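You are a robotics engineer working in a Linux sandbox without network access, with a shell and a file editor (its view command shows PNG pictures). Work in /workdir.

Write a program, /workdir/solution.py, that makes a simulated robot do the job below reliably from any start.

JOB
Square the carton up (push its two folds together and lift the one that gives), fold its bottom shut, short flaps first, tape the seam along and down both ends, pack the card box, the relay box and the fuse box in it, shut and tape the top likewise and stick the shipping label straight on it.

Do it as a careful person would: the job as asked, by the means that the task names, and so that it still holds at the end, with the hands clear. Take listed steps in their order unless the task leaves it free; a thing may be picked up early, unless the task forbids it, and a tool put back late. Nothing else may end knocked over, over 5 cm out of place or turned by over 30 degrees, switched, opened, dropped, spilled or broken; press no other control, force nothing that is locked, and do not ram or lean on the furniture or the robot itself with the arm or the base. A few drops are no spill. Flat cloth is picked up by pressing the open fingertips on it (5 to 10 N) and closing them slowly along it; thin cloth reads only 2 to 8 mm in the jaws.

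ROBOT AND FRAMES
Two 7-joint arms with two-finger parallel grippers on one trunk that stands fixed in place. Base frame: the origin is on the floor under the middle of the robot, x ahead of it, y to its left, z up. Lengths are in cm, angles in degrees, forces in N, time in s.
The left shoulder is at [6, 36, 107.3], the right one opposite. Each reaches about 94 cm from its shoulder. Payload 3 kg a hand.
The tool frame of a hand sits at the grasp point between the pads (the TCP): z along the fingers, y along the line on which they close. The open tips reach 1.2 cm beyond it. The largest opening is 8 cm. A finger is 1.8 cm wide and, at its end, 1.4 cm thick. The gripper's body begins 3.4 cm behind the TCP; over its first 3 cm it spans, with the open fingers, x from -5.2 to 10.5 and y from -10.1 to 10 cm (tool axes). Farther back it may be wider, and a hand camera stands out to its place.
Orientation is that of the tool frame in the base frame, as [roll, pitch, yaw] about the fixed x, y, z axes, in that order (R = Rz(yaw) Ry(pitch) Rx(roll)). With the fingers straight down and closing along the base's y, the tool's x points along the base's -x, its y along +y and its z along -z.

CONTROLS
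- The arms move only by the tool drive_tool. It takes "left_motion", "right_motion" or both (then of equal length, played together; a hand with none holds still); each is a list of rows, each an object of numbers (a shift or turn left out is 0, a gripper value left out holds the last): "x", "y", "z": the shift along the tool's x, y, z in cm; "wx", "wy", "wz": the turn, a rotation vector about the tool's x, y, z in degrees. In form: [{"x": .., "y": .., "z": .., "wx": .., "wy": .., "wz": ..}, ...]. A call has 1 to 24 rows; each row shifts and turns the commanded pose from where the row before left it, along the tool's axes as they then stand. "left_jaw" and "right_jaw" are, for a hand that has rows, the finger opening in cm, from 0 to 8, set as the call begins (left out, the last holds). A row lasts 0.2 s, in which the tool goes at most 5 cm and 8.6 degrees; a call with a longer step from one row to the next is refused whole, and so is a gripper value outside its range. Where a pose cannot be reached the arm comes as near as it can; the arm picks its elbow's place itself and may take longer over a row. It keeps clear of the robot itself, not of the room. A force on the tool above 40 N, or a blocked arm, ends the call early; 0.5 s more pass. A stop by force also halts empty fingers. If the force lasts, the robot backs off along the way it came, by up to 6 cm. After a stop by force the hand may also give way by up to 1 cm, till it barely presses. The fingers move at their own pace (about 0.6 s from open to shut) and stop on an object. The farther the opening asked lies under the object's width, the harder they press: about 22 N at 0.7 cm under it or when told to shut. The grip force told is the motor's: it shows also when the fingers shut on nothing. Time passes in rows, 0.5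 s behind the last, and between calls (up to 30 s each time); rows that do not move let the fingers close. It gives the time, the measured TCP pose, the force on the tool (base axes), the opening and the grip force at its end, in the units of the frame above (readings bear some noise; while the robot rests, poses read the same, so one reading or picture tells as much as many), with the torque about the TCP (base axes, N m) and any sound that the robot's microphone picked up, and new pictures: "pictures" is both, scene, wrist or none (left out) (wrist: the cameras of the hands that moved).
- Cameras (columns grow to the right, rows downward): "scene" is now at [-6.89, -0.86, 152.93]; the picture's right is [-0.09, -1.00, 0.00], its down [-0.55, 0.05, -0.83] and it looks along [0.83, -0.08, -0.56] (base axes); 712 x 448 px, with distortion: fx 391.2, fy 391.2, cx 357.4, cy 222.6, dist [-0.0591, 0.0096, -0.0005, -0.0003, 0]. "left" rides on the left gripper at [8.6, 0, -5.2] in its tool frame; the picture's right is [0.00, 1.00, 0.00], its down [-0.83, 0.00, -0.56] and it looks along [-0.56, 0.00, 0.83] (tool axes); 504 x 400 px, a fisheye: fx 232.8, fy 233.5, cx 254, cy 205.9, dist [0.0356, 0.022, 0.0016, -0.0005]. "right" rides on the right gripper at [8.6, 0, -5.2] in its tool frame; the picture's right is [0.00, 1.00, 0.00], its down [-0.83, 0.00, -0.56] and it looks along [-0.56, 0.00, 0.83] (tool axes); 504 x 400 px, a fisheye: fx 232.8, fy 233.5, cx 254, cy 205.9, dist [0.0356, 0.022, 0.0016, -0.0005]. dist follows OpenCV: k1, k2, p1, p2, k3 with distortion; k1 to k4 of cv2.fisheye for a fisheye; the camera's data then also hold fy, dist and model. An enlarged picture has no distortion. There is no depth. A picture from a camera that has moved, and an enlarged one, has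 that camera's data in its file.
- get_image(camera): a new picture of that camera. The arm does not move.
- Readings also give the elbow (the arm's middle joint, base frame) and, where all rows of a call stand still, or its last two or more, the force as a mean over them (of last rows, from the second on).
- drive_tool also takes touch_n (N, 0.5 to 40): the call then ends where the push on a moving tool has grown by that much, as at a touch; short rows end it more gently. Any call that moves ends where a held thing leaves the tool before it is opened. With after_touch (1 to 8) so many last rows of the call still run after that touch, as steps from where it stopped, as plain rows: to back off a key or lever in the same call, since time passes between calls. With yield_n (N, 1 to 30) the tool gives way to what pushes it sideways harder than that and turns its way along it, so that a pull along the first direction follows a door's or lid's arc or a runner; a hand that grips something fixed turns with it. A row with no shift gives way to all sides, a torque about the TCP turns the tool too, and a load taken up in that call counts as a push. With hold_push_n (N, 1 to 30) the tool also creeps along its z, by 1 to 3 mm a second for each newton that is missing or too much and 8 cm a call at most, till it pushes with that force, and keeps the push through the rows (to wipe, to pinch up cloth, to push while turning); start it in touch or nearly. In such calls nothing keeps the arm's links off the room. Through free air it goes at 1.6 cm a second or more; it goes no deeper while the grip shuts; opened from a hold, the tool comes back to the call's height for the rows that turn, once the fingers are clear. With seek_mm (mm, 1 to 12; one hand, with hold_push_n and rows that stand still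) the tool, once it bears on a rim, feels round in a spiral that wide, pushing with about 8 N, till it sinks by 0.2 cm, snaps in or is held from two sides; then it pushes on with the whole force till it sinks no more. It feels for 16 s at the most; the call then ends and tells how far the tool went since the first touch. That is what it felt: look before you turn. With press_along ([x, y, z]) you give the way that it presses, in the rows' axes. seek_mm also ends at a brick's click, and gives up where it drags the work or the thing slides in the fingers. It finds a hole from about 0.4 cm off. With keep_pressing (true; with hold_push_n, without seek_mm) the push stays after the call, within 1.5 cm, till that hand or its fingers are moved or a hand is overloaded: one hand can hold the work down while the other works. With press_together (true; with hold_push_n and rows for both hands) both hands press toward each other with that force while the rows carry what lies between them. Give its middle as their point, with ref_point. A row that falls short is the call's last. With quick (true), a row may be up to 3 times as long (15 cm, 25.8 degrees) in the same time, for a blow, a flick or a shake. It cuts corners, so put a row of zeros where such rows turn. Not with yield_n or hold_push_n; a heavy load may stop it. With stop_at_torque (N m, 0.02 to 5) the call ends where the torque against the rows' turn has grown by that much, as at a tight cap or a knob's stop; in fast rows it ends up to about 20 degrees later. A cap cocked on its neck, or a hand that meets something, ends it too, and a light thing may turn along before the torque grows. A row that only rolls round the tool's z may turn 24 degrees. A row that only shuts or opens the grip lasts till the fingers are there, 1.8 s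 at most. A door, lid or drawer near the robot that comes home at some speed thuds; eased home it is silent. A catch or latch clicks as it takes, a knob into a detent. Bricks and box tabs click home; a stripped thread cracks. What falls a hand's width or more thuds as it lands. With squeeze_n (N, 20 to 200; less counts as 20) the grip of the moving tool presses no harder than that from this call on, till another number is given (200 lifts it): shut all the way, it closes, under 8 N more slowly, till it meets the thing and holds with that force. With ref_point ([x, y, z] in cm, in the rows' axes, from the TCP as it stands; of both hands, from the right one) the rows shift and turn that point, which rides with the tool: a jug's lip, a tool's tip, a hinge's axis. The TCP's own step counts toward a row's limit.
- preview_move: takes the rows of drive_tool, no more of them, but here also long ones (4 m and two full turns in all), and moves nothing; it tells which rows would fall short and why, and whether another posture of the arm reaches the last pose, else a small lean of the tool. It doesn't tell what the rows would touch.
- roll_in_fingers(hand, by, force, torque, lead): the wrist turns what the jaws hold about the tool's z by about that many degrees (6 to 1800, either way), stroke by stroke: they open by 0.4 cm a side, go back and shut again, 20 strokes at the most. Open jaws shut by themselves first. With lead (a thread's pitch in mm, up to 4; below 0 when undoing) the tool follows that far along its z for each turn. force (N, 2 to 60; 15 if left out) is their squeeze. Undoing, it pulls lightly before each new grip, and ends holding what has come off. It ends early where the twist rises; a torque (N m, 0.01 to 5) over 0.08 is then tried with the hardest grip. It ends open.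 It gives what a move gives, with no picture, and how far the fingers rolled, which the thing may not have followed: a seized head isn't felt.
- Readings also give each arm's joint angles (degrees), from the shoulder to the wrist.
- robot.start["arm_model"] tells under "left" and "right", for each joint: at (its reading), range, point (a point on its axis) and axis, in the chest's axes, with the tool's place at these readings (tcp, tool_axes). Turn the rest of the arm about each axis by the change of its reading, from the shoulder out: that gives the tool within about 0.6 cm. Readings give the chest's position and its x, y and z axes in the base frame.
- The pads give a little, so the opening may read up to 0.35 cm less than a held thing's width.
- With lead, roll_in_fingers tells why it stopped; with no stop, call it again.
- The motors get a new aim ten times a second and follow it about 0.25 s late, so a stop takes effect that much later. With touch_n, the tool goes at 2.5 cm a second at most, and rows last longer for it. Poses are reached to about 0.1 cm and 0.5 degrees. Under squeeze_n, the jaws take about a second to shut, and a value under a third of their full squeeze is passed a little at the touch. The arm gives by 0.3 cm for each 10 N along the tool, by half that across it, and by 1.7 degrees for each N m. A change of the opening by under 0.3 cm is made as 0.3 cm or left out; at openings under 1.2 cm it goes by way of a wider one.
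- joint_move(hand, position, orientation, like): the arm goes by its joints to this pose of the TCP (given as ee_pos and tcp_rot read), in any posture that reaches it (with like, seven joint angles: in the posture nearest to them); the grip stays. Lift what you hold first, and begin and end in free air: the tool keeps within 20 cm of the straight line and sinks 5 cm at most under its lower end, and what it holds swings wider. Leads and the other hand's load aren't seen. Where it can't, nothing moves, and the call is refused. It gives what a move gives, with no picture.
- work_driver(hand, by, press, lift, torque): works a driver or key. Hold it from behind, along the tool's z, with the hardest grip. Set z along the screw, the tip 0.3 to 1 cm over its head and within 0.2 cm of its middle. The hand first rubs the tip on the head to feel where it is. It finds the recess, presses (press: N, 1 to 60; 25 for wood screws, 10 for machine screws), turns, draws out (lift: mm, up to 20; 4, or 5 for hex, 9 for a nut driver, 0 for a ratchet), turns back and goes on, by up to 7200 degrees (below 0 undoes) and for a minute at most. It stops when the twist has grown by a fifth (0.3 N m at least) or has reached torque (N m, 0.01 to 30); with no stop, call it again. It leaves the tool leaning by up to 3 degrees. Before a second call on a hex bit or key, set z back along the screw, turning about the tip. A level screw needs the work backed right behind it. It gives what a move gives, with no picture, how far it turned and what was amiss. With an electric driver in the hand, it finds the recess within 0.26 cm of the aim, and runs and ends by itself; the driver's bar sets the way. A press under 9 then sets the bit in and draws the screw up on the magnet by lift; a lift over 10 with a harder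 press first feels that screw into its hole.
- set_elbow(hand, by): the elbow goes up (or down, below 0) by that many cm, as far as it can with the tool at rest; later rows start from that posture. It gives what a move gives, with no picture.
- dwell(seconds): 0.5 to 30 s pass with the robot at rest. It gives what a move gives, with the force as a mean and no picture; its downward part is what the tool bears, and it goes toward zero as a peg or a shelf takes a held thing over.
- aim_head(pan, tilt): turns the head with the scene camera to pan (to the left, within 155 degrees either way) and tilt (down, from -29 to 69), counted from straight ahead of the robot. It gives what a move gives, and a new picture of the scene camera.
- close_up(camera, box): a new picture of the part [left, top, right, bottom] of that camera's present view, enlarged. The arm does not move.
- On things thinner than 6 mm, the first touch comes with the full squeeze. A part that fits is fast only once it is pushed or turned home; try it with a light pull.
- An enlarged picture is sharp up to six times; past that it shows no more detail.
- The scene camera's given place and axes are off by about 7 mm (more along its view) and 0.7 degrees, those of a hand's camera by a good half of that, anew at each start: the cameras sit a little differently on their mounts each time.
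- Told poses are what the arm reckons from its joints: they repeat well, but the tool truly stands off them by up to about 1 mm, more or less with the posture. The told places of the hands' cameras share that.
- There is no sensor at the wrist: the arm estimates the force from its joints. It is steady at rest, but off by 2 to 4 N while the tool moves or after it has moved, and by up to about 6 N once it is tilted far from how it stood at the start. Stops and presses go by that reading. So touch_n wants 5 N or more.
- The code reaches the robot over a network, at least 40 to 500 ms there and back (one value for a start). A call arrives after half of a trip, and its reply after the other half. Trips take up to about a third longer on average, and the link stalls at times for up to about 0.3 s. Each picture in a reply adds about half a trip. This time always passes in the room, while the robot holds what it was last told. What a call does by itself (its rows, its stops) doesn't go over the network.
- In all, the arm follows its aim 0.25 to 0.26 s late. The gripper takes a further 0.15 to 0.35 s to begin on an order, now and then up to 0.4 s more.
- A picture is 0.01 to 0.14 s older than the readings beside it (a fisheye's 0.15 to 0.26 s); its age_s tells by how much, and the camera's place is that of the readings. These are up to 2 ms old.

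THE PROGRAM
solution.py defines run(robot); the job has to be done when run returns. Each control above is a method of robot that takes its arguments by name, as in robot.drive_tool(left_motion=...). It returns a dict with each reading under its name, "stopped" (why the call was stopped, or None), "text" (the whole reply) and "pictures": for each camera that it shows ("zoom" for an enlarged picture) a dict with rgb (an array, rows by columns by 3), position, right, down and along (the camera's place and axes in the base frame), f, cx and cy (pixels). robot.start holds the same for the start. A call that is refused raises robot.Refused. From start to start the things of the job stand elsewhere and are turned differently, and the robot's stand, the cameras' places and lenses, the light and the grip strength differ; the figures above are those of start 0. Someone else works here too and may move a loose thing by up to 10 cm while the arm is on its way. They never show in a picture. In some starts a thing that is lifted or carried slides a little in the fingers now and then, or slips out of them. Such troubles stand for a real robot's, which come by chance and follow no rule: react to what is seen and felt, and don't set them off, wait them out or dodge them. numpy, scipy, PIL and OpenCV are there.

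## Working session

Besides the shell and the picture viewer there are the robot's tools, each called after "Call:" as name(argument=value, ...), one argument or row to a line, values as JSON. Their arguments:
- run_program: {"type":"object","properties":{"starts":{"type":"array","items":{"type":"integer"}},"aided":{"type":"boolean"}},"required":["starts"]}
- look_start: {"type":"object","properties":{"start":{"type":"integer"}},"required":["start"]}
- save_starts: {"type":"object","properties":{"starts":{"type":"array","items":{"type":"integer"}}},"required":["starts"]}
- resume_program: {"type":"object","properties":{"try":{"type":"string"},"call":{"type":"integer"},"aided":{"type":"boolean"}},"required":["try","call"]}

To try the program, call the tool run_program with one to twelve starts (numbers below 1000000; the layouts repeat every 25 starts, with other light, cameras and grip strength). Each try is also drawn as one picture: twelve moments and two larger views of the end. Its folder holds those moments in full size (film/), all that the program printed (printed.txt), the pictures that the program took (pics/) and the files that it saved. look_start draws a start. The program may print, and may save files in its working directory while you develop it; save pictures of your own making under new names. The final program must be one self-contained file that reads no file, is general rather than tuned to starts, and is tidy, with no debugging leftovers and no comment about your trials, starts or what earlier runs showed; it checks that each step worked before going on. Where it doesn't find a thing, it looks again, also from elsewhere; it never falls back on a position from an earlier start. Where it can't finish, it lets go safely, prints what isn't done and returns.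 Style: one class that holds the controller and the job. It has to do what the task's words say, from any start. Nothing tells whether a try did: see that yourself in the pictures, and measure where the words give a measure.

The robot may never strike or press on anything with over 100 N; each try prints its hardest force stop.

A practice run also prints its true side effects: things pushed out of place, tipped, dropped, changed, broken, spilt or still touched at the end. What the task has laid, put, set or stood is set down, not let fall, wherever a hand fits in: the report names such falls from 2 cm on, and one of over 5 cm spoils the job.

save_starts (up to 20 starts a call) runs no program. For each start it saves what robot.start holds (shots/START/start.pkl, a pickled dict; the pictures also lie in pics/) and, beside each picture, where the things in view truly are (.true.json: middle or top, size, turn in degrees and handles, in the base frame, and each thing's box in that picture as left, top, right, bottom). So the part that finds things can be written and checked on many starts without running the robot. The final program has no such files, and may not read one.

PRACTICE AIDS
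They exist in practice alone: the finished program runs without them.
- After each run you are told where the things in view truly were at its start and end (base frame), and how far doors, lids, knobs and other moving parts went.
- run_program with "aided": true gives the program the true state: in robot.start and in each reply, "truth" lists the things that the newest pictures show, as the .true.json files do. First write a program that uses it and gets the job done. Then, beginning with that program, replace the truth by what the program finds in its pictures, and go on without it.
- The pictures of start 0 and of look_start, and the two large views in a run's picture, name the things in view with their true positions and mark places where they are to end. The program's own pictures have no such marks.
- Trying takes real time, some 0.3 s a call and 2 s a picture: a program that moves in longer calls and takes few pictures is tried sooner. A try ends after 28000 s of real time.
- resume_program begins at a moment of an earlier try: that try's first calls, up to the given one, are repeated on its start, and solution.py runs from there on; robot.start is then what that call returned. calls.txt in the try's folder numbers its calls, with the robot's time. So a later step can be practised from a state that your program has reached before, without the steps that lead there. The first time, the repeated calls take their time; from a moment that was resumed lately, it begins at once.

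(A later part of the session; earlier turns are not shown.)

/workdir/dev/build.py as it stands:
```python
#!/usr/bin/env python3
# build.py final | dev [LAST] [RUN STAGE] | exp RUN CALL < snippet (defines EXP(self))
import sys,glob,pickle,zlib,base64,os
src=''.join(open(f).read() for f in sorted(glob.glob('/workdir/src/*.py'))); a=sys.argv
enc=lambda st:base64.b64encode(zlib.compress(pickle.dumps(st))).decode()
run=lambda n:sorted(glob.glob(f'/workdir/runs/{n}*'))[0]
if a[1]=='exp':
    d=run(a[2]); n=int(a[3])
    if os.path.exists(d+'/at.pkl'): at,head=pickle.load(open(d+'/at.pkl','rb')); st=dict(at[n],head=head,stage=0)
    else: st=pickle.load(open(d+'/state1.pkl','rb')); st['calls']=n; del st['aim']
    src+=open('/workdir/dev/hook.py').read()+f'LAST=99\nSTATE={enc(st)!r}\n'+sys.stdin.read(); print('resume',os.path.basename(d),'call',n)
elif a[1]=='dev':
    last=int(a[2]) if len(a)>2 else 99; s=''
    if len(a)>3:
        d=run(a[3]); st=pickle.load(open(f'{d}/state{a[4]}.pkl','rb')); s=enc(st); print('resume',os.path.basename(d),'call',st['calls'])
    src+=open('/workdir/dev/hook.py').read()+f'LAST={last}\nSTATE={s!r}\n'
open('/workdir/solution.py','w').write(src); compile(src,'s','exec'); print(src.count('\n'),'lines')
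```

```bash
cd /workdir && cat src/d_ctl.py; cat dev/hook.py
```

```text
# ---------------------------------------------------------------- the robot at work

class Packer:
    """Drives the two arms through the job. A step that goes wrong raises RuntimeError."""

    def __init__(self, robot):
        self.robot, self.reading, self.heard = robot, robot.start, ''
        self.aim = {hand: self.pose(hand) for hand in HANDS}
        self.mounts = {camera: np.zeros(6) for camera in (LEFT, RIGHT, 'scene')}
        self.grey, self.head = {}, None
        self.things = {}                # x, y and yaw of what stands on the table
        self.rolled = dict.fromkeys(ZONES, 0)   # how far each thing has rolled about its length
        self.load = self.source = None  # what has been taken up and not yet put down, and the pose it was taken in
        self.missed = set()             # the parts of the fallen gun that the hand has failed to take
        self.rim = None                 # the height of the carton's upper hinges, once it stands
        self.angles = vec(2, 0, 0, 0, 0)    # the angle between its walls, and those of its upper flaps
        self.rest = {}                  # each hand's force reading before it began to press
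        self.bench = self.rack = None   # where the carton is worked on, and where a fallen gun is laid out
        self.front = self.left_edge = self.gun_home = None

    # ------------------------------------------------------------ moving

    def pose(self, hand):
        turn = Rotation.from_euler('xyz', self.reading[hand + '_tcp_rot'], degrees=True)
        return vec(*self.reading[hand + '_ee_pos']), turn.as_matrix()

    def force(self, hand):
        return vec(*self.reading[hand + '_ft_force'])

    def opening(self, hand):
        return self.reading[hand + '_grip_width']

    def holds(self, hand):
        return self.reading[hand + '_finger_force'] > 5 and self.opening(hand) > 1

    def lags(self, hand):
        """Whether the hand is farther from its aim than the arm's give explains."""
        return np.linalg.norm(self.aim[hand][0] - self.pose(hand)[0]) > 3 + 0.06 * np.linalg.norm(self.force(hand))

    def call(self, control, **arguments):
        reply = getattr(self.robot, control)(**arguments)
        if 'left_ee_pos' in reply:
            self.reading = reply
        self.heard += ' '.join(line for line in reply['text'].split('\n') if 'heard:' in line)
        return reply

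    def move(self, ways, frame=(0, 0, 0), step=4.0, turn=8.0, jaws=None, touch=None, loose=False, **extras):
        """Takes the hands together through their lists of poses, which are given in frame.

        With touch, a push of that size ends the move. A loose move may fall short. Returns whether it came to its end.
        """
        tracks = {hand: [self.aim[hand]] for hand in ways}
        for goals in zip(*ways.values()):
            legs = {hand: (tracks[hand][-1], within(frame, goal)) for hand, goal in zip(ways, goals)}
            count = int(max(max(np.linalg.norm(a[0] - b[0]) / step, np.linalg.norm(turn_between(a[1], b[1])) / turn)
                            for a, b in legs.values())) + 1
            for hand, (a, b) in legs.items():
                tracks[hand] += [between(a, b, (i + 1) / count) for i in range(count)]
        for first in range(0, len(tracks[hand]) - 1, 24):
            arguments = dict(extras, touch_n=touch) if touch else dict(extras)
            for hand, track in tracks.items():
                part = track[first:first + 25]
                rows = [map(float, (*(b[0] - a[0]) @ a[1], *turn_between(a[1], b[1]))) for a, b in zip(part, part[1:])]
                arguments[hand + '_motion'] = [dict(zip(('x', 'y', 'z', 'wx', 'wy', 'wz'), row)) for row in rows]
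                if jaws is not None:
                    arguments[hand + '_jaw'] = float(jaws)
                self.aim[hand] = part[-1]
            stopped = self.call('drive_tool', **arguments)['stopped']
            short = any(map(self.lags, tracks))
            for hand in tracks:
                if stopped or short or f'{hand} hand out of reach' in self.reading['text']:
                    self.aim[hand] = self.pose(hand)
            if stopped or short:
                if (touch and 'force' in stopped) if stopped else loose:
                    return False
                raise RuntimeError(stopped or 'a hand fell short')
        return True

    def together(self, way, **options):
        return self.move({hand: way(hand) for hand in HANDS}, **options)

    def lift(self, hand, by, **options):
        return self.move({hand: [raised(self.aim[hand], by)]}, **options)

    def grip(self, hand, opening, force=200):
        self.move({hand: [self.aim[hand]] * 5}, jaws=opening, squeeze_n=force)

    def clasp(self, hand, name, width, force=200, slack=0.5):
        """Closes the hand. Returns whether it holds a thing of that width."""
        self.grip(hand, width - 1 if force < 200 else 0, force)
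        self.load, self.source = name, self.aim[hand]
        return -0.5 < self.opening(hand) - width < slack

    def release(self, hand, wider):
        if not self.holds(hand):
            raise RuntimeError(f'the {self.load} is no longer in the hand')
        self.grip(hand, min(self.opening(hand) + wider, 8))
        self.load = None

    def aloft(self, hand, pose):
        """The pose, lifted clear of all that is on the table."""
        ceiling = max(100, skeleton(self.carton(vec(0, 0, 0)))[:, 2].max() + 9)
        return drawn_in(hand, raised(pose, max(ceiling - pose[0][2], 0)))

    def swing(self, hand, pose):
        """Goes to the pose by the joints, into the arm's usual posture. Returns False if the arm finds no way."""
        try:
            self.call('joint_move', hand=hand, position=pose[0].tolist(), like=vec(*usual_posture(hand, pose)).tolist(),
                      orientation=Rotation.from_matrix(pose[1]).as_euler('xyz', degrees=True).tolist())
        except self.robot.Refused:
            return False
        if self.reading['stopped']:
            self.aim[hand] = self.pose(hand)
            raise RuntimeError(self.reading['stopped'])
        self.aim[hand] = pose
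        return True

    def reach(self, hand, pose, jaws=None):
        """Goes up, over and down to the pose."""
        for _ in range(3):
            up = self.aloft(hand, self.aim[hand])
            if up[0][2] > self.aim[hand][0][2] + 0.5:
                self.move({hand: [up]}, loose=True)
        over = self.aloft(hand, pose)
        if not self.swing(hand, over):
            self.swing(hand, ((self.aim[hand][0] + over[0]) / 2, over[1]))
            if not self.swing(hand, over):
                self.move({hand: [over]})
        if jaws is not None or np.linalg.norm(over[0] - pose[0]) > 0.1:
            self.move({hand: [pose]}, jaws=jaws)

    def visit(self, hand, spot):
        pose = self.aloft(hand, (vec(*spot[:3]), rz(spot[3]) @ DOWN))
        if np.linalg.norm(pose[0] - self.aim[hand][0]) > 1:
            self.reach(hand, pose)

    def park(self, *hands):
        for hand in itertools.filterfalse(self.holds, hands or HANDS):
            self.visit(hand, PARK[hand])

    def pressing(self, ways, frame):
        """The mean force with which the hands press along their ways, which are given in frame."""
        return np.mean([(self.rest[hand] - self.force(hand)) @ rz(frame[2]) @ way for hand, way in ways.items()])

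    def press(self, ways, pose, frame, force, most, depth=0.0, slack=1.0):
        """Moves the hands on by pose(hand, depth) till they press along their ways with the force. Returns that depth.

        Past half of the most depth, a force that is short by slack will do.
        """
        if not depth:
            self.rest = {hand: self.force(hand) for hand in ways}
        while depth < most:
            self.move({hand: [pose(hand, depth)] for hand in ways}, frame, step=0.6)
            missing = force - self.pressing(ways, frame)
            if missing < (slack if depth > most / 2 else 1):
                return depth
            depth += np.clip(missing / 25, 0.1, 0.6)
        raise RuntimeError('the carton is not where it was seen')

    def let_go(self):
        """Puts back what the hands still hold and takes them clear."""
        self.aim = {hand: self.pose(hand) for hand in HANDS}
        if (self.force(LEFT) - self.force(RIGHT))[1] > 14:
            self.together(lambda hand: [raised(self.aim[hand], -12)], step=1, touch=8)
        for hand in filter(self.holds, HANDS if self.load else ()):
            self.reach(hand, raised(self.source, 5))
            self.move({hand: [self.source]}, step=1, touch=8)
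            self.grip(hand, min(self.opening(hand) + 1.5, 8))
        self.together(lambda hand: [backed(self.aim[hand], 5)], step=1, touch=15, loose=True)
        self.park()

    # ------------------------------------------------------------ looking

    def view(self, picture, camera):
        axes = np.column_stack([picture['right'], picture['down'], picture['along']])
        image = cv2.GaussianBlur(np.float32(picture['rgb']), (0, 0), 0.7)
        if camera in HANDS:     # leave out the lens's dark rim and the fingers
            row, column = np.indices(image.shape[:2])
            image[(np.hypot(column - picture['cx'], row - picture['cy']) > 255) | (row > 262)] = np.nan
        view = dict(picture, camera=camera, axes=Rotation.from_matrix(axes).as_matrix(), image=image)
        if camera not in self.grey:
            self.grey[camera] = np.float32(table_grey(view, self.mounts))
        image /= self.grey[camera]
        return view

    def look(self, hand):
        self.call('dwell', seconds=0.5)
        return self.view(self.call('get_image', camera=hand)['pictures'][hand], hand)

    def look_from(self, hand, spot):
        self.visit(hand, spot)
        return self.look(hand)

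    def zoom(self, points):
        """An enlarged picture from the head that shows the points."""
        spots = np.column_stack(pixels(self.head, self.mounts, np.array(points, float)))
        box = np.clip([spots.min(0) - 12, spots.max(0) + 12], 0, self.head['rgb'].shape[1::-1])
        reply = self.call('close_up', camera='scene', box=[int(b) for b in box.flat])
        return self.view(reply['pictures']['zoom'], 'scene')

    def carton(self, pose):
        """The carton's parts in its present shape. Five angles after x, y and yaw stand for another shape."""
        corner, *flaps = pose[3:] if len(pose) > 3 else self.angles
        return standing_carton(pose, self.rim, corner, flaps) if self.rim else lying_carton(pose, corner)

    def size(self, name):
        return abs(rx(self.rolled[name])) @ BOXES[name]

    def solid(self, name, pose):
        """All parts of a thing that lies at the pose."""
        if name in BOXES:
            return on_table([cuboid(self.size(name)[2] / 2 * UP, self.size(name) / 2)], pose)
        if name == 'gun':
            return np.vstack(gun_parts(vec(*pose[:2], GUN_Z), rz(pose[2])))
        return self.carton(pose) if name == 'carton' else feeder_parts(pose)

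    def shapes(self, name, pose):
        """The parts by which a thing is recognised, each with its colour."""
        if name == 'gun':
            return [(np.vstack(gun_parts(vec(*pose[:2], GUN_Z), rz(pose[2]))[:3:2]), 'red')]
        if name == 'label':
            return [(sheet_parts(LABEL, pose, TABLE + FEEDER[2]), 'white')]
        if name == 'relay box':
            return [(sheet_parts(self.size(name), pose, TABLE + self.size(name)[2]), 'white')]
        shapes = [(self.solid(name, pose), COLOURS[name])]
        if name == 'card box' and not self.rolled[name]:
            shapes.append((sheet_parts((3.7, 3.2), moved(pose, 5), TABLE + BOXES[name][2]), 'white'))
        return shapes

    def bulk(self, *but):
        """The parts of everything on the table but the named things."""
        solids = [self.solid(name, pose) for name, pose in self.things.items() if name not in but]
        return np.vstack([np.zeros((0, 3, 4)), *solids])

    def settle(self, name, views, guess):
        """Fits a thing's pose to the views, starting from a guess. Returns how well it fits, or 0 if it isn't there."""
        if name == 'carton' and self.rim:
            guess = (*guess, *self.angles)
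        pose, share = refine(views, self.mounts, lambda trial: self.shapes(name, trial), guess,
                             (3, 3, 15, 2, 4, 4, 4, 4)[:len(guess)], (1.5, 0.6, 0.3), self.bulk(name))
        if share < 0.55:
            return 0
        self.things[name] = pose[:3]
        return share

    def locate(self, name, view):
        """Searches a view for a thing. A box that has slipped may lie on any side."""
        def match(roll):
            self.rolled[name] = roll
            pose, score = search(view, self.mounts, lambda trial: self.shapes(name, trial), zone, yaws, self.bulk(name))
            return score > 0.3 and self.settle(name, [view], pose)

        *zone, yaws = ZONES[name]
        if name == 'carton' and name in self.things:
            yaws = np.add(yaws, self.things[name][2])
        return match(max((0, 90, 180), key=match) if name == self.load else self.rolled[name])

    def glance(self, name):
        """Looks for a thing with the head: where it was, then all round."""
        if name in self.things and name != self.load:
            view = self.zoom(np.vstack([skeleton(parts) for parts, _ in self.shapes(name, self.things[name])]))
            if self.settle(name, [view], self.things[name]):
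                return True
        reach = skeleton(self.shapes(name, vec(0, 0, 0))[0][0])
        corners = [reach + (x, y, 0) for x, y in itertools.product(*ZONES[name][:2])]
        return self.locate(name, self.zoom(np.vstack(corners)))

    def seek(self, name):
        """Takes the free hands out of the way and looks for a thing. If the head doesn't see it, they look."""
        self.park()
        found = self.glance(name)
        for hand in itertools.filterfalse(self.holds, LOOKOUTS):
            found = found or any(self.locate(name, self.look_from(hand, spot)) for spot in LOOKOUTS[hand])
            self.park(hand)
        return found

    def find(self, name):
        if not self.seek(name):
            raise RuntimeError(f'the {name} is not to be seen')

    def stayed(self, name, *hands):
        """A last look from the hands before they close in. Returns False if the thing is elsewhere by now."""
        before, aims = self.things[name], dict(self.aim)
        seen = self.settle(name, [self.look(hand) for hand in hands], before)
        if not seen:
            self.find(name)
        shift = self.things[name] - before
        same = np.hypot(*shift[:2]) < 1.2 and abs(wrap(shift[2])) < 6
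        if same and not seen:
            for hand in hands:
                self.reach(hand, aims[hand])
        return same

    def approach(self, name, poses, jaws):
        """Brings the hands to their poses in a thing's frame, anew if it has been moved. Returns that frame."""
        for _ in range(4):
            for hand, pose in poses.items():
                self.reach(hand, within(self.things[name], pose), jaws)
            if self.stayed(name, *poses):
                return self.things[name]
        raise RuntimeError(f'the {name} does not stay in its place')

    def expect(self, *flaps):
        """Checks that each flap has left its old place and shows at its new angle."""
        old, self.angles = self.angles, vec(90, *flaps)
        self.find('carton')
        before, after = self.carton((*self.things['carton'], *old)), self.carton(self.things['carton'])
        view = self.zoom(skeleton(np.vstack([before, after])))
        for parts, others, there in ((before, after, False), (after, before, True)):
            for part in parts:
                points = np.vstack([skeleton(part[None] * (size, size, size, 1)) for size in (0.3, 0.55, 0.8)])
                points = points[~pierced(grown(others, 0.5), eye_of(view, self.mounts)[0], points)]
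                if len(points) > 12:
                    brown = np.nanmean(likeness(colours_at(view, self.mounts, points[None]), 'brown'))
                    if brown < 0.6 if there else brown > 0.9:
                        raise RuntimeError('a flap is not as it should be')

    def calibrate(self):
        """Learns how the cameras sit on their mounts from seven views of the flat carton."""
        def mounts(numbers):
            return dict(self.mounts, left=numbers[:6], right=numbers[6:12])

        self.park()
        self.head = self.view(self.call('aim_head', pan=-14, tilt=42)['pictures']['scene'], 'scene')
        views = []
        for hand, spots in LOOKOUTS.items():
            views += [self.look_from(hand, spot) for spot in spots]
            self.park(hand)
        *zone, yaws = ZONES['carton']
        pose, _ = max((search(view, self.mounts, lambda trial: self.shapes('carton', trial), zone, yaws)
                       for view in views[::3]), key=lambda result: result[1])
        numbers, share = refine(views, mounts, lambda trial: self.shapes('carton', trial[12:]),
                                (*np.zeros(12), *pose), (*[0.25] * 12, 5, 5, 10), (2, 0.8, 0.4))
        flat = self.shapes('carton', numbers[12:])
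        head, head_share = refine([self.zoom(skeleton(flat[0][0]))], lambda trial: {'scene': trial}, lambda _: flat,
                                  np.zeros(6), (0.4, 0.4, 0.7, 0.6, 0.6, 0.6), (6, 3, 1, 0.4))
        if min(share, head_share) < 0.85:
            raise RuntimeError('the pictures of the flat carton do not agree')
        self.mounts, self.things['carton'] = dict(mounts(numbers), scene=head), numbers[12:]

    def survey(self):
        """Finds the table's front and left edges and all things, and chooses the place of work."""
        self.calibrate()
        profile = np.nanmedian(colours_at(self.head, self.mounts, floor_plan((49, -12), (140, 350), 0.1))[..., 1], 1)
        self.front = 49 + 0.1 * np.argmax(profile[:-6] - profile[6:])
        profile = np.nanmedian(colours_at(self.head, self.mounts, floor_plan((60, 24), (300, 280), 0.1))[..., 1], 0)
        self.left_edge = 23.3 + 0.1 * np.argmin(profile)
        farther = np.clip(self.front - 54.7, 0, 1.5)
        self.bench, self.rack = vec(67.5 + farther, -20, -6 - 2.7 * farther), vec(self.front + 14, -60, -15)
        for name in list(ZONES)[1:]:
            self.find(name)
        self.gun_home = self.things['gun']


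# ================= dev hook
AT = {}
import copy, pickle, base64, zlib, time, traceback, sys
np.set_printoptions(precision=2, suppress=True, linewidth=200)
_refine, _search = refine, search
say = print; OUT = None
def print(*a, **k):
    global OUT
    OUT = OUT or open('dev.txt', 'w'); say(*a, file=OUT, flush=True)
    if EXP is not None or LOUD or str(a[0]).startswith(('FAILED', 'Not done', 'Trouble', 'The ', 'SLID', 'WHERE', 'DRIFT')): say(*a)
LOUD = False; WATCH = False
def refine(views, *a, **k):
    r = _refine(views, *a, **k); f = sys._getframe(1)
    print('   fit', f.f_locals.get('name', f.f_code.co_name), '+'.join(v['camera'][0] for v in views), r[0][-4:] if len(r[0]) > 8 else r[0].round(1), '%.2f' % r[1], DEV.err(f.f_locals.get('name'), r[0]))
    mounts = a[0](r[0]) if callable(a[0]) else a[0]; hidden = a[5] if len(a) > 5 else ()
    for j, v in enumerate(views):
        im = np.ascontiguousarray(v['rgb'][..., ::-1])
        for parts, colour in a[1](r[0]):
            eye, axes = eye_of(v, mounts); number, place, axis = edge_points(parts, 0.5); pts = points_of(parts, number, place)
            nrm = unit(np.cross(parts[number, :, axis], pts - eye)); A, B = (pierced(parts, eye, pts + sd * 0.01 * nrm) for sd in (1, -1))
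            for P, col in ((pts[A != B], (0, 0, 255)), (points_of(parts, *outline(v, mounts, parts, colour, 0.3, hidden)[:2]), (0, 255, 0))):
                for u, w in zip(*pixels(v, mounts, P)): cv2.circle(im, (int(np.clip(u, -9, 9999)), int(np.clip(w, -9, 9999))), 1, col, -1)
        cv2.imwrite('fit%03d_%d.jpg' % (DEV.calls, j), im)
    return r
def search(*a, **k):
    r = _search(*a, **k); print('   search', r[0], '%.2f' % r[1]); return r
class Dev(Packer):
    calls = 0; T = {}
    held = {}
    def moment(self, hand): return vec(*self.reading[hand + '_moment'])
    def let_go(self):
        e = sys.exc_info()[2] or None
        self.call('get_image', camera='scene'); print('   at trouble', self.flaps()); super().let_go()
    def watch(self, r):
        for h in HANDS:
            if not self.holds(h): self.held.pop(h, None); continue
            p, R = self.pose(h)
            for t in r.get('truth') or []:
                if t['name'] in (*BOXES, 'red tape gun') and np.linalg.norm(vec(*t['centre']) - p) < (10 if 'gun' in t['name'] else 5.5):
                    rel = (vec(*t['centre']) - p) @ R; old = self.held.setdefault(h, rel)
                    if np.linalg.norm(rel - old) > 0.45: print('   slid #%d' % self.calls, t['name'], (rel - old).round(1), [f.name + str(f.lineno) for f in traceback.extract_stack()[-6:-3]]); self.held[h] = rel
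    def call(self, control, **a):
        if WATCH and control == 'drive_tool' and (any(self.holds(h) for h in HANDS) or a.get('squeeze_n') == 20) and sys._getframe(2).f_code.co_name != 'press': a['pictures'] = 'scene'
        try: r = super().call(control, **a)
        except self.robot.Refused as e:
            print('REFUSED', control, e); raise
        self.calls += 1; AT[self.calls] = copy.deepcopy({k: self.__dict__[k] for k in self.__dict__ if k not in ('robot', 'reading', 'head', 'heard')})
        if control == 'joint_move': AT[self.calls]['aim'][a['hand']] = self.pose(a['hand'])
        for t in r.get('truth') or []: self.T[t['name']] = t
        if control == 'drive_tool': self.watch(r)
        f = sys._getframe(1); chain = []
        while f:
            if f.f_locals.get('self') is self and f.f_code.co_name not in ('move', 'together', 'work', 'call', '<lambda>', '<genexpr>'): chain.append('%s:%d' % (f.f_code.co_name, f.f_lineno))
            f = f.f_back
        lines = [l[:230] for l in r['text'].split('\n') if any(k in l for k in ('out of reach', 'leant', 'heard', 'would meet', 'stopped in', 'left the'))]
        if control in ('drive_tool', 'joint_move'):
            hs = [h for h in HANDS if h + '_motion' in a or a.get('hand') == h]
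            LOG.write('%d %s %s %s\n' % (self.calls, control[0], '<'.join(chain[:3]), ' | '.join('%s %s F%s M%s w%.2f q%s' % (h[0], self.pose(h)[0].round(1), self.force(h).round(0), r[h + '_moment'], self.opening(h), np.round(r[h + '_joint angles']).astype(int)) for h in hs)) + ''.join('      > %s\n' % l for l in lines)); LOG.flush()
        if r['stopped'] or any('heard' not in l for l in lines): print('  #%d' % self.calls, '<'.join(chain[:2]), r['stopped'] and r['stopped'][:110] or lines)
        return r
    def err(self, name, p):
        t = self.T.get({'gun': 'red tape gun', 'label': 'shipping label'}.get(name, name))
        if not t or len(p) not in (3, 8): return ''
        p = p[:3]
        c, yaw = vec(*t['centre']), t['yaw'] + 90 * (name == 'label')
        if name == 'carton':
            if not self.rim: yaw += 90
            else:
                c = c + 8.67 * min((rz(yaw + 90)[:, 0], rz(yaw - 90)[:, 0]), key=lambda d: np.hypot(*(c + 8.67 * d - p)[:2]))
        return 'err %s' % vec(*(p - c)[:2], wrap(p[2] - yaw, 180)).round(1)
    def show(self, tag='', cam='scene'):
        self.T.clear(); self.call('get_image', camera=cam); t = self.T.get('carton', {})
        print(tag, ' | '.join('%s F%s' % (self.pose(h)[0].round(1), self.force(h).round(0)) for h in HANDS), self.flaps(), t.get('centre'), t.get('yaw'))
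    def flaps(self):
        return ' '.join('%s=%.0f' % (''.join(w[0] for w in n.split()[1:3]), t['now']) for n, t in sorted(self.T.items(), key=lambda i: i[0].split()[-2:]) if 'now' in t)
    def work(self):
        first = 0
        if STATE:
            state = pickle.loads(zlib.decompress(base64.b64decode(STATE))); first = state.pop('stage')
            if 'form' in state:
                f = state.pop('form'); state['rim'], state['angles'] = (None, vec(f[1], 0, 0, 0, 0)) if len(f) == 2 else (f[1], vec(90, *f[2]))
            self.__dict__.update(state); self.things = dict(self.things)
        for i, (what, step) in list(enumerate(self.steps()))[first:LAST] if EXP is None else [(first, ('exp', lambda: EXP(self)))]:
            t0 = time.time()
            def traced(step=step):
                try: step()
                except RuntimeError as e:
                    print('   raised #%d' % self.calls, [(f.name, f.lineno) for f in traceback.extract_tb(e.__traceback__)][-5:]); raise
            try:
                if EXP is not None: step()
                elif not self.perform(traced): raise RuntimeError('given up')
            except Exception as e:
                print('FAILED', what, repr(e)[:200], [(f.name, f.lineno) for f in traceback.extract_tb(e.__traceback__)][-4:]); self.call('get_image', camera='scene'); print(self.flaps()); return
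            print('== %d %s: call %d t %.0f real %.0f' % (i, what, self.calls, self.reading.get('clock', 0), time.time() - t0), self.flaps())
            self.done = i + 1; state = {k: v for k, v in self.__dict__.items() if k not in ('robot', 'reading')}
            state.update(stage=i + 1, head={k: (v[..., :0] if k == 'rgb' else v) for k, v in self.head.items() if k != 'image'})
            pickle.dump(state, open('state%d.pkl' % (i + 1), 'wb'))
def run(robot):
    global DEV, LOG
    LOG = open('log.txt', 'w'); DEV = Dev(robot); DEV.work(); say('end at stage', DEV.__dict__.get('done'))
    pickle.dump((AT, {k: (v[..., :0] if k == 'rgb' else v) for k, v in DEV.head.items() if k != 'image'}), open('at.pkl', 'wb'))
EXP = None
_likeness = likeness
def likeness(rgb, colour):
    r = _likeness(rgb, colour); f = sys._getframe(1)
    if f.f_code.co_name == 'expect': print('   flap', f.f_locals['there'], r.size, '%.2f' % np.nanmean(r))
    return r
def _gun(self):
    self.T.clear(); self.call('get_image', camera='scene'); t = self.T.get('red tape gun')
    p, R = self.pose(RIGHT); G = R @ (ry(-19.7) @ DOWN).T
    if t: print('   gun centre off', (vec(*t['centre']) - p) @ G + HANDLE, 'handle', (vec(*t['handles'][0]) - p) @ G + HANDLE - (-9.35, -1.68, 0))
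Dev.gun = _gun
def lab(self, s):
    self.T.clear(); self.call('get_image', camera='scene'); t = self.T.get('shipping label', {})
    c = self.things['carton']; p = vec(*t.get('centre', (0, 0, 0))); loc = (p - (*c[:2], 0)) @ rz(c[2])
    print(s, loc.round(1), 'yaw', round(wrap(t.get('yaw', 0) + 90 - c[2], 180), 1), 'tilt', t.get('tilt'), t.get('foot_top_z'), self.force(LEFT).round(0), self.force(RIGHT).round(0), self.opening(LEFT), self.heard); self.heard = ''
    if t: self.zoom([p + (8, 8, 3), p - (8, 8, 3), p + (8, -8, 0), p + (-8, 8, 0)])
def _where(self, tag=''):
    heard = self.heard
    self.call('get_image', camera='scene'); t = self.T.get('red tape gun')
    if not t: return
    ce, ha = vec(*t['centre']), vec(*t['handles'][0]); p, R = self.pose(RIGHT); G = R @ HOLD.T
    u = ce - ha - G[:, 1] * ((ce - ha) @ G[:, 1]); roller = ce + unit(u) * 14.15 - 5.05 * G[:, 1]
    w = 'bottom' if self.rim == BOTTOM_RIM else 'top'
    a, b = (vec(*self.T['carton %s %s flap' % (k, w)]['centre']) for k in ('front', 'back'))
    yaw = wrap(self.T['carton']['yaw'], 180)
    print('WHERE', tag, 'roller', ((roller - (a + b) / 2) @ rz(yaw)).round(2), 'true drift %.2f' % -((roller - p) @ G[:, 2] + 0.2), self.force(RIGHT).round(1), heard.count('rip'), 'snap' in heard); self.heard = heard
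Dev.where = _where
```

```bash
cd /workdir && cat dev/drops.py; python3 dev/build.py dev 13 && cat dev/x_drops.py >> solution.py && echo "SEED = 4" >> solution.py && python3 -c "import ast;ast.parse(open('solution.py').read())"; awk 'length>120{print FILENAME": "FNR}' src/*.py
```

```text
# drops.py RUN [all]: one line for each drop of the gun
import sys,glob,re
for d in sorted(glob.glob(f'/workdir/runs/{sys.argv[1]}_*')):
    out=[]; cur=None
    for l in open(d+'/dev.txt'):
        if l.startswith('DROP'): cur=[d.split('start')[1],l.split()[1]+l.split()[3]]; out.append(cur)
        elif cur is None: continue
        elif m:=re.match(r'  spot #(\d+) \[(.*?)\] \[(.*?)\]',l): cur.append('('+','.join('%.0f'%float(x) for x in m[2].split()[:2]+m[3].split())+')'+('#'+m[1] if len(cur)==2 else ''))
        elif l.startswith('  option') and 'None' not in l: cur.append(l.split()[1][:5].strip('(np.')+'/'.join(x.strip(' )\n') for x in l.split(',')[1:][::3]))
        elif l.startswith('Trouble') and 'test drop' not in l: cur.append('!'+l[9:60].strip())
        elif l.startswith('RETRIEVED'): cur.append('OK')
    for c in out:
        t=' '.join(c)
        if len(sys.argv)>2 or '!' in t or t.count('(')>4: print(t[:420])
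    print(d.split('_')[-1],len(out),sum('OK' in c for c in out),end='; \n' if len(sys.argv)>2 else '; ')
1896 lines
```

Call:
run_program(
  starts=[108,111,0,4,6,9,13,19],
  aided=true,
)

```text
start 108: the program ran to its end; ended at 1589 s after 894 calls; force stops 0; side effects: none; picture: runs/127_start108/film.png
truly, at the start (base frame, cm): carton middle [73.1, -32.5, 74.2], turned -78.0 degrees; card box middle [66.6, 8.6, 75.8], turned -179.0 degrees; carton inside top [68.7, -33.5, 82.8], turned -78.0 degrees; relay box middle [62.1, -2.2, 75.4], turned 4.0 degrees; fuse box middle [81.5, 12.0, 75.6], turned 134.0 degrees; shipping label middle [86.8, -3.4, 81.5], turned -98.0 degrees; carton left bottom flap middle [63.5, -31.0, 74.9], turned to 0.0 degrees (shut 90.0, open 0.0); carton front bottom flap middle [63.9, -34.5, 74.2], turned to 0.0 degrees (shut 90.0, open 0.0)
truly, at the end (base frame, cm): carton middle [68.7, -11.5, 79.2], turned -8.0 degrees; shipping label middle [86.7, -3.4, 81.5], turned -98.0 degrees; red tape gun middle [68.9, -59.9, 76.9], turned -15.0 degrees
truly, parts that move: carton left bottom flap turns from 90 (shut) to 0 (open) degrees: 0 at the start, 0 to 164.8 on the way, 89.7 at the end; carton front bottom flap turns from 90 (shut) to 0 (open) degrees: 0 at the start, -0.2 to 90.3 on the way, 90 at the end; carton back bottom flap turns from 90 (shut) to 0 (open) degrees: 0 at the start, -0.2 to 90.3 on the way, 90 at the end; carton left wall turns from 90 (shut) to 0 (open) degrees: 2 at the start, 2 to 134 on the way, 89.1 at the end; carton back wall turns from 90 (shut) to 0 (open) degrees: 178 at the start, 46 to 178 on the way, 90.9 at the end; carton left top flap turns from 90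 (shut) to 0 (open) degrees: 0 at the start, 0 to 126.7 on the way, 89.9 at the end; carton front top flap turns from 90 (shut) to 0 (open) degrees: 0 at the start, -90.5 to 90.2 on the way, 90.2 at the end; carton back top flap turns from 90 (shut) to 0 (open) degrees: 0 at the start, -90.9 to 90.1 on the way, 89.9 at the end
end at stage 13
drops 4 recovered 4

start 111: the program ran to its end; ended at 1671 s after 938 calls; force stops 0; side effects: none; picture: runs/127_start111/film.png
truly, at the start (base frame, cm): carton middle [66.0, -20.0, 74.2], turned -87.0 degrees; card box middle [71.7, 1.0, 75.8], turned 16.0 degrees; carton inside top [61.5, -20.2, 82.8], turned -87.0 degrees; relay box middle [68.7, 9.6, 75.4], turned 0.0 degrees; fuse box middle [68.4, 19.4, 75.6], turned -36.0 degrees; shipping label middle [89.3, 9.4, 81.5], turned -70.0 degrees; carton back bottom flap middle [57.4, -37.4, 75.2], turned to 0.0 degrees (shut 90.0, open 0.0); carton back wall middle [66.8, -36.9, 75.2], turned to 178.0 degrees (shut 90.0, open 0.0); carton right bottom flap middle [58.0, -40.8, 74.5], turned to -0.0 degrees (shut 90.0, open 0.0); carton back top flap middle [76.1, -36.5, 75.2], turned to 0.0 degrees (shut 90.0, open 0.0); carton front bottom flap middle [56.6, -20.4, 74.2], turned to 0.0 degrees (shut 90.0, open 0.0); carton left bottom flap middle [56.8, -16.9, 74.9], turned to 0.0 degrees (shut 90.0, open 0.0); carton left wall middle [65.8, -16.4, 74.9], turned to 2.0 degrees (shut 90.0, open 0.0); label feeder middle [91.7, 10.3, 77.7], turned -70.0 degrees; carton front top flap middle [75.4, -19.5, 74.2], turned to 0.0 degrees (shut 90.0, open 0.0); carton left top flap middle [74.8, -16.0, 74.9], turned to 0.0 degrees (shut 90.0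, open 0.0)
truly, at the end (base frame, cm): carton middle [69.0, -11.1, 79.2], turned -5.0 degrees; shipping label middle [89.3, 9.4, 81.5], turned -70.0 degrees; red tape gun middle [67.4, -61.9, 76.9], turned 16.0 degrees
truly, parts that move: carton back bottom flap turns from 90 (shut) to 0 (open) degrees: 0 at the start, -0.1 to 90.3 on the way, 90 at the end; carton back wall turns from 90 (shut) to 0 (open) degrees: 178 at the start, 45.9 to 178 on the way, 90.6 at the end; carton right bottom flap turns from 90 (shut) to 0 (open) degrees: -0 at the start, -0 to 171.1 on the way, 89.7 at the end; carton back top flap turns from 90 (shut) to 0 (open) degrees: 0 at the start, -90.8 to 90.2 on the way, 90 at the end; carton front bottom flap turns from 90 (shut) to 0 (open) degrees: 0 at the start, 0 to 90.3 on the way, 90.1 at the end; carton left bottom flap turns from 90 (shut) to 0 (open) degrees: 0 at the start, 0 to 164.2 on the way, 89.8 at the end; carton left wall turns from 90 (shut) to 0 (open) degrees: 2 at the start, 2 to 134.1 on the way, 89.4 at the end; carton front top flap turns from 90 (shut) to 0 (open) degrees: 0 at the start, -90.4 to 90.3 on the way, 90.2 at the end
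end at stage 13
drops 4 recovered 4

start 0: the program ran to its end; ended at 1706 s after 884 calls; force stops 0; side effects: none; picture: runs/127_start0/film.png
truly, at the start (base frame, cm): card box middle [64.8, 27.5, 75.8], turned 29.0 degrees; carton inside top [72.0, -17.6, 82.8], turned -99.0 degrees; relay box middle [69.8, 1.3, 75.4], turned -180.0 degrees; fuse box middle [68.4, 10.9, 75.6], turned 76.0 degrees; shipping label middle [84.0, 4.9, 81.5], turned -79.0 degrees; carton back bottom flap middle [64.4, -33.5, 75.2], turned to 0.0 degrees (shut 90.0, open 0.0); carton front bottom flap middle [67.1, -16.8, 74.2], turned to 0.0 degrees (shut 90.0, open 0.0); carton right bottom flap middle [64.2, -37.0, 74.5], turned to -0.0 degrees (shut 90.0, open 0.0); carton left bottom flap middle [68.1, -13.3, 74.9], turned to 0.0 degrees (shut 90.0, open 0.0); carton back wall middle [73.6, -35.0, 75.2], turned to 178.0 degrees (shut 90.0, open 0.0); carton left wall middle [77.0, -14.8, 74.9], turned to 2.0 degrees (shut 90.0, open 0.0); label feeder middle [86.5, 5.4, 77.7], turned -79.0 degrees
truly, at the end (base frame, cm): carton middle [69.2, -11.6, 79.2], turned -8.0 degrees; shipping label middle [84.0, 4.9, 81.5], turned -79.0 degrees; red tape gun middle [69.1, -60.1, 76.9], turned -16.0 degrees
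truly, parts that move: carton back bottom flap turns from 90 (shut) to 0 (open) degrees: 0 at the start, -0.1 to 90.3 on the way, 90 at the end; carton front bottom flap turns from 90 (shut) to 0 (open) degrees: 0 at the start, -0.1 to 90.3 on the way, 90 at the end; carton right bottom flap turns from 90 (shut) to 0 (open) degrees: -0 at the start, -0.2 to 167 on the way, 89.7 at the end; carton left bottom flap turns from 90 (shut) to 0 (open) degrees: 0 at the start, 0 to 166.1 on the way, 89.8 at the end; carton back wall turns from 90 (shut) to 0 (open) degrees: 178 at the start, 46.1 to 178 on the way, 89.7 at the end; carton left wall turns from 90 (shut) to 0 (open) degrees: 2 at the start, 2 to 133.9 on the way, 90.3 at the end; carton back top flap turns from 90 (shut) to 0 (open) degrees: 0 at the start, -90.8 to 90.2 on the way, 90.1 at the end; carton front top flap turns from 90 (shut) to 0 (open) degrees: 0 at the start, -90.5 to 90.3 on the way, 90.3 at the end
end at stage 13
drops 4 recovered 4

start 4: the program ran to its end; ended at 1609 s after 888 calls; force stops 0; side effects: none; picture: runs/127_start4/film.png
truly, at the start (base frame, cm): carton middle [69.7, -19.7, 74.2], turned -75.0 degrees; card box middle [68.2, -1.7, 75.8], turned -2.0 degrees; carton inside top [65.4, -20.9, 82.8], turned -75.0 degrees; relay box middle [70.2, 13.7, 75.4], turned -9.0 degrees; fuse box middle [69.3, 24.4, 75.6], turned -81.0 degrees; shipping label middle [89.8, 4.4, 81.5], turned -118.0 degrees; carton back bottom flap middle [65.2, -38.6, 75.2], turned to 0.0 degrees (shut 90.0, open 0.0); carton front bottom flap middle [60.7, -22.2, 74.2], turned to 0.0 degrees (shut 90.0, open 0.0); carton left bottom flap middle [60.1, -18.7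, 74.9], turned to 0.0 degrees (shut 90.0, open 0.0); carton back wall middle [74.2, -36.1, 75.2], turned to 178.0 degrees (shut 90.0, open 0.0); carton left wall middle [68.8, -16.3, 74.9], turned to 2.0 degrees (shut 90.0, open 0.0); carton back top flap middle [83.3, -33.6, 75.2], turned to 0.0 degrees (shut 90.0, open 0.0); carton front top flap middle [78.7, -17.2, 74.2], turned to 0.0 degrees (shut 90.0, open 0.0); carton left top flap middle [77.4, -14.0, 74.9], turned to 0.0 degrees (shut 90.0, open 0.0); label feeder middle [92.1, 3.2, 77.7], turned -118.0 degrees; red tape gun middle [80.8, -56.4, 76.9], turned 0.0 degrees
truly, at the end (base frame, cm): carton middle [68.7, -11.4, 79.2], turned -6.0 degrees; shipping label middle [89.8, 4.4, 81.5], turned -118.0 degrees; red tape gun middle [68.8, -60.2, 76.9], turned -15.0 degrees
truly, parts that move: carton back bottom flap turns from 90 (shut) to 0 (open) degrees: 0 at the start, 0 to 90.3 on the way, 90 at the end; carton front bottom flap turns from 90 (shut) to 0 (open) degrees: 0 at the start, 0 to 90.3 on the way, 90 at the end; carton left bottom flap turns from 90 (shut) to 0 (open) degrees: 0 at the start, 0 to 166.6 on the way, 89.8 at the end; carton back wall turns from 90 (shut) to 0 (open) degrees: 178 at the start, 46.2 to 178 on the way, 90.3 at the end; carton left wall turns from 90 (shut) to 0 (open) degrees: 2 at the start, 2 to 133.8 on the way, 89.7 at the end; carton back top flap turns from 90 (shut) to 0 (open) degrees: 0 at the start, -91.6 to 90.3 on the way, 90 at the end; carton front top flap turns from 90 (shut) to 0 (open) degrees: 0 at the start, -90.6 to 90.3 on the way, 90.3 at the end; carton left top flap turns from 90 (shut) to 0 (open) degrees: 0 at the start, -1.3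 to 125.2 on the way, 90 at the end
end at stage 13
drops 4 recovered 4

start 6: the program ran to its end; ended at 1891 s after 879 calls; force stops 0; side effects: none; picture: runs/127_start6/film.png
truly, at the start (base frame, cm): carton middle [66.1, -23.3, 74.2], turned -87.0 degrees; card box middle [70.3, -0.7, 75.8], turned 2.0 degrees; carton inside top [61.6, -23.5, 82.8], turned -87.0 degrees; relay box middle [67.5, 24.6, 75.4], turned -122.0 degrees; fuse box middle [62.8, 9.2, 75.6], turned -171.0 degrees; shipping label middle [88.3, 2.1, 81.5], turned -55.0 degrees; carton back bottom flap middle [57.7, -40.7, 75.2], turned to 0.0 degrees (shut 90.0, open 0.0); carton back wall middle [67.0, -40.2, 75.2], turned to 178.0 degrees (shut 90.0, open 0.0); carton front bottom flap middle [56.7, -23.8, 74.2], turned to 0.0 degrees (shut 90.0, open 0.0); carton left bottom flap middle [56.9, -20.3, 74.9], turned to 0.0 degrees (shut 90.0, open 0.0); carton left wall middle [65.9, -19.8, 74.9], turned to 2.0 degrees (shut 90.0, open 0.0); carton back top flap middle [76.4, -39.7, 75.2], turned to 0.0 degrees (shut 90.0, open 0.0); carton front top flap middle [75.5, -22.7, 74.2], turned to 0.0 degrees (shut 90.0, open 0.0); carton left top flap middle [74.9, -19.3, 74.9], turned to 0.0 degrees (shut 90.0, open 0.0); label feeder middle [90.5, 3.6, 77.7], turned -55.0 degrees
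truly, at the end (base frame, cm): carton middle [69.2, -11.3, 79.2], turned -8.0 degrees; shipping label middle [88.3, 2.1, 81.5], turned -55.0 degrees; red tape gun middle [68.9, -60.0, 76.9], turned -15.0 degrees
truly, parts that move: carton back bottom flap turns from 90 (shut) to 0 (open) degrees: 0 at the start, -0.1 to 90.3 on the way, 90 at the end; carton back wall turns from 90 (shut) to 0 (open) degrees: 178 at the start, 47.4 to 178 on the way, 91 at the end; carton front bottom flap turns from 90 (shut) to 0 (open) degrees: 0 at the start, 0 to 90.3 on the way, 90 at the end; carton left bottom flap turns from 90 (shut) to 0 (open) degrees: 0 at the start, 0 to 167.2 on the way, 89.7 at the end; carton left wall turns from 90 (shut) to 0 (open) degrees: 2 at the start, 2 to 132.6 on the way, 89 at the end; carton back top flap turns from 90 (shut) to 0 (open) degrees: 0 at the start, -91.5 to 90.3 on the way, 90 at the end; carton front top flap turns from 90 (shut) to 0 (open) degrees: 0 at the start, -91.2 to 90.3 on the way, 90.3 at the end; carton left top flap turns from 90 (shut) to 0 (open) degrees: 0 at the start, -1.5 to 129.6 on the way, 90 at the end
end at stage 13
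drops 4 recovered 4

start 9: the program ran to its end; ended at 1724 s after 905 calls; force stops 0; side effects: none; picture: runs/127_start9/film.png
truly, at the start (base frame, cm): carton middle [73.8, -28.5, 74.2], turned -90.0 degrees; card box middle [77.2, -8.1, 75.8], turned 92.0 degrees; carton inside top [69.3, -28.5, 82.8], turned -90.0 degrees; relay box middle [82.1, 9.9, 75.4], turned -93.0 degrees; fuse box middle [64.1, 5.9, 75.6], turned -100.0 degrees; shipping label middle [86.8, -4.0, 81.5], turned -90.0 degrees; carton left bottom flap middle [64.8, -25.0, 74.9], turned to 0.0 degrees (shut 90.0, open 0.0); carton front bottom flap middle [64.4, -28.5, 74.2], turned to 0.0 degrees (shut 90.0, open 0.0); carton back bottom flap middle [64.4, -45.5, 75.2], turned to 0.0 degrees (shut 90.0, open 0.0); carton right bottom flap middle [64.8, -49.0, 74.5], turned to -0.0 degrees (shut 90.0, open 0.0); carton left wall middle [73.8, -25.0, 74.9], turned to 2.0 degrees (shut 90.0, open 0.0); carton back wall middle [73.8, -45.5, 75.2], turned to 178.0 degrees (shut 90.0, open 0.0); carton left top flap middle [82.8, -25.0, 74.9], turned to 0.0 degrees (shut 90.0, open 0.0); carton front top flap middle [83.2, -28.5, 74.2], turned to 0.0 degrees (shut 90.0, open 0.0)
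truly, at the end (base frame, cm): carton middle [69.3, -11.6, 79.2], turned -9.0 degrees; shipping label middle [86.8, -4.0, 81.5], turned -90.0 degrees; red tape gun middle [66.5, -64.5, 76.9], turned -35.0 degrees
truly, parts that move: carton left bottom flap turns from 90 (shut) to 0 (open) degrees: 0 at the start, 0 to 166.3 on the way, 89.7 at the end; carton front bottom flap turns from 90 (shut) to 0 (open) degrees: 0 at the start, 0 to 90.3 on the way, 90 at the end; carton back bottom flap turns from 90 (shut) to 0 (open) degrees: 0 at the start, -0.1 to 90.3 on the way, 90 at the end; carton right bottom flap turns from 90 (shut) to 0 (open) degrees: -0 at the start, -0 to 167.4 on the way, 89.7 at the end; carton left wall turns from 90 (shut) to 0 (open) degrees: 2 at the start, 2 to 134 on the way, 90.1 at the end; carton back wall turns from 90 (shut) to 0 (open) degrees: 178 at the start, 46 to 178 on the way, 89.9 at the end; carton left top flap turns from 90 (shut) to 0 (open) degrees: 0 at the start, -1.1 to 127.1 on the way, 89.9 at the end; carton front top flap turns from 90 (shut) to 0 (open) degrees: 0 at the start, -90.3 to 90.3 on the way, 90.1 at the end
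end at stage 13
drops 4 recovered 4

start 13: the program ran to its end; ended at 2935 s after 1628 calls; force stops 0; side effects: none; picture: runs/127_start13/film.png
truly, at the start (base frame, cm): carton middle [72.1, -26.8, 74.2], turned -94.0 degrees; card box middle [66.4, -5.6, 75.8], turned 1.0 degrees; carton inside top [67.6, -26.5, 82.8], turned -94.0 degrees; relay box middle [69.1, 5.4, 75.4], turned 78.0 degrees; fuse box middle [66.5, 18.8, 75.6], turned -103.0 degrees; shipping label middle [86.2, -3.9, 81.5], turned -100.0 degrees; carton left bottom flap middle [63.3, -22.7, 74.9], turned to 0.0 degrees (shut 90.0, open 0.0); carton front bottom flap middle [62.7, -26.2, 74.2], turned to 0.0 degrees (shut 90.0, open 0.0); carton back bottom flap middle [61.5, -43.1, 75.2], turned to 0.0 degrees (shut 90.0, open 0.0); carton right bottom flap middle [61.7, -46.6, 74.5], turned to -0.0 degrees (shut 90.0, open 0.0); carton left wall middle [72.3, -23.3, 74.9], turned to 2.0 degrees (shut 90.0, open 0.0); label feeder middle [88.8, -4.4, 77.7], turned -100.0 degrees; carton back wall middle [70.9, -43.8, 75.2], turned to 178.0 degrees (shut 90.0, open 0.0)
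truly, at the end (base frame, cm): carton middle [70.0, -13.4, 79.2], turned -8.0 degrees; shipping label middle [86.3, -3.9, 81.5], turned -100.0 degrees; red tape gun middle [66.2, -62.6, 76.9], turned 1.0 degrees
truly, parts that move: carton left bottom flap turns from 90 (shut) to 0 (open) degrees: 0 at the start, 0 to 168.7 on the way, 89.8 at the end; carton front bottom flap turns from 90 (shut) to 0 (open) degrees: 0 at the start, 0 to 90.3 on the way, 90.1 at the end; carton back bottom flap turns from 90 (shut) to 0 (open) degrees: 0 at the start, -0.2 to 90.3 on the way, 90 at the end; carton right bottom flap turns from 90 (shut) to 0 (open) degrees: -0 at the start, -0.1 to 164.6 on the way, 89.8 at the end; carton left wall turns from 90 (shut) to 0 (open) degrees: 2 at the start, 2 to 133.8 on the way, 89.6 at the end; carton back wall turns from 90 (shut) to 0 (open) degrees: 178 at the start, 46.2 to 178 on the way, 90.4 at the end; carton back top flap turns from 90 (shut) to 0 (open) degrees: 0 at the start, -90.6 to 90.3 on the way, 43.8 at the end; carton front top flap turns from 90 (shut) to 0 (open) degrees: 0 at the start, -90.7 to 90.3 on the way, 50.5 at the end
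FAILED tape the top RuntimeError('given up') [('work', 1857)]
end at stage 12
drops 2 recovered 2

start 19: the program ran to its end; ended at 1586 s after 869 calls; force stops 0; side effects: none; picture: runs/127_start19/film.png
truly, at the start (base frame, cm): carton middle [76.1, -31.2, 74.2], turned -111.0 degrees; card box middle [65.1, -10.3, 75.8], turned 6.0 degrees; carton inside top [71.9, -29.6, 82.8], turned -111.0 degrees; relay box middle [63.2, -0.8, 75.4], turned -20.0 degrees; fuse box middle [74.0, 15.2, 75.6], turned -116.0 degrees; shipping label middle [86.6, -4.7, 81.5], turned -70.0 degrees; carton back bottom flap middle [61.3, -43.8, 75.2], turned to 0.0 degrees (shut 90.0, open 0.0); carton right bottom flap middle [60.5, -47.2, 74.5], turned to -0.0 degrees (shut 90.0, open 0.0); label feeder middle [89.0, -3.9, 77.7], turned -70.0 degrees; carton front bottom flap middle [67.3, -27.9, 74.2], turned to 0.0 degrees (shut 90.0, open 0.0); carton left bottom flap middle [68.9, -24.7, 74.9], turned to 0.0 degrees (shut 90.0, open 0.0); carton back wall middle [70.1, -47.1, 75.2], turned to 178.0 degrees (shut 90.0, open 0.0)
truly, at the end (base frame, cm): carton middle [69.2, -11.0, 79.2], turned -6.0 degrees; shipping label middle [86.6, -4.7, 81.5], turned -70.0 degrees; red tape gun middle [69.2, -60.0, 76.9], turned -15.0 degrees
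truly, parts that move: carton back bottom flap turns from 90 (shut) to 0 (open) degrees: 0 at the start, 0 to 90.3 on the way, 90 at the end; carton right bottom flap turns from 90 (shut) to 0 (open) degrees: -0 at the start, -0.1 to 168.4 on the way, 89.7 at the end; carton front bottom flap turns from 90 (shut) to 0 (open) degrees: 0 at the start, 0 to 90.3 on the way, 90 at the end; carton left bottom flap turns from 90 (shut) to 0 (open) degrees: 0 at the start, 0 to 166 on the way, 89.8 at the end; carton back wall turns from 90 (shut) to 0 (open) degrees: 178 at the start, 47 to 178 on the way, 90.6 at the end; carton back top flap turns from 90 (shut) to 0 (open) degrees: 0 at the start, -92 to 90.3 on the way, 90 at the end; carton left wall turns from 90 (shut) to 0 (open) degrees: 2 at the start, 2 to 133 on the way, 89.4 at the end; carton front top flap turns from 90 (shut) to 0 (open) degrees: 0 at the start, -91.5 to 90.3 on the way, 90.2 at the end
end at stage 13
drops 4 recovered 4
```

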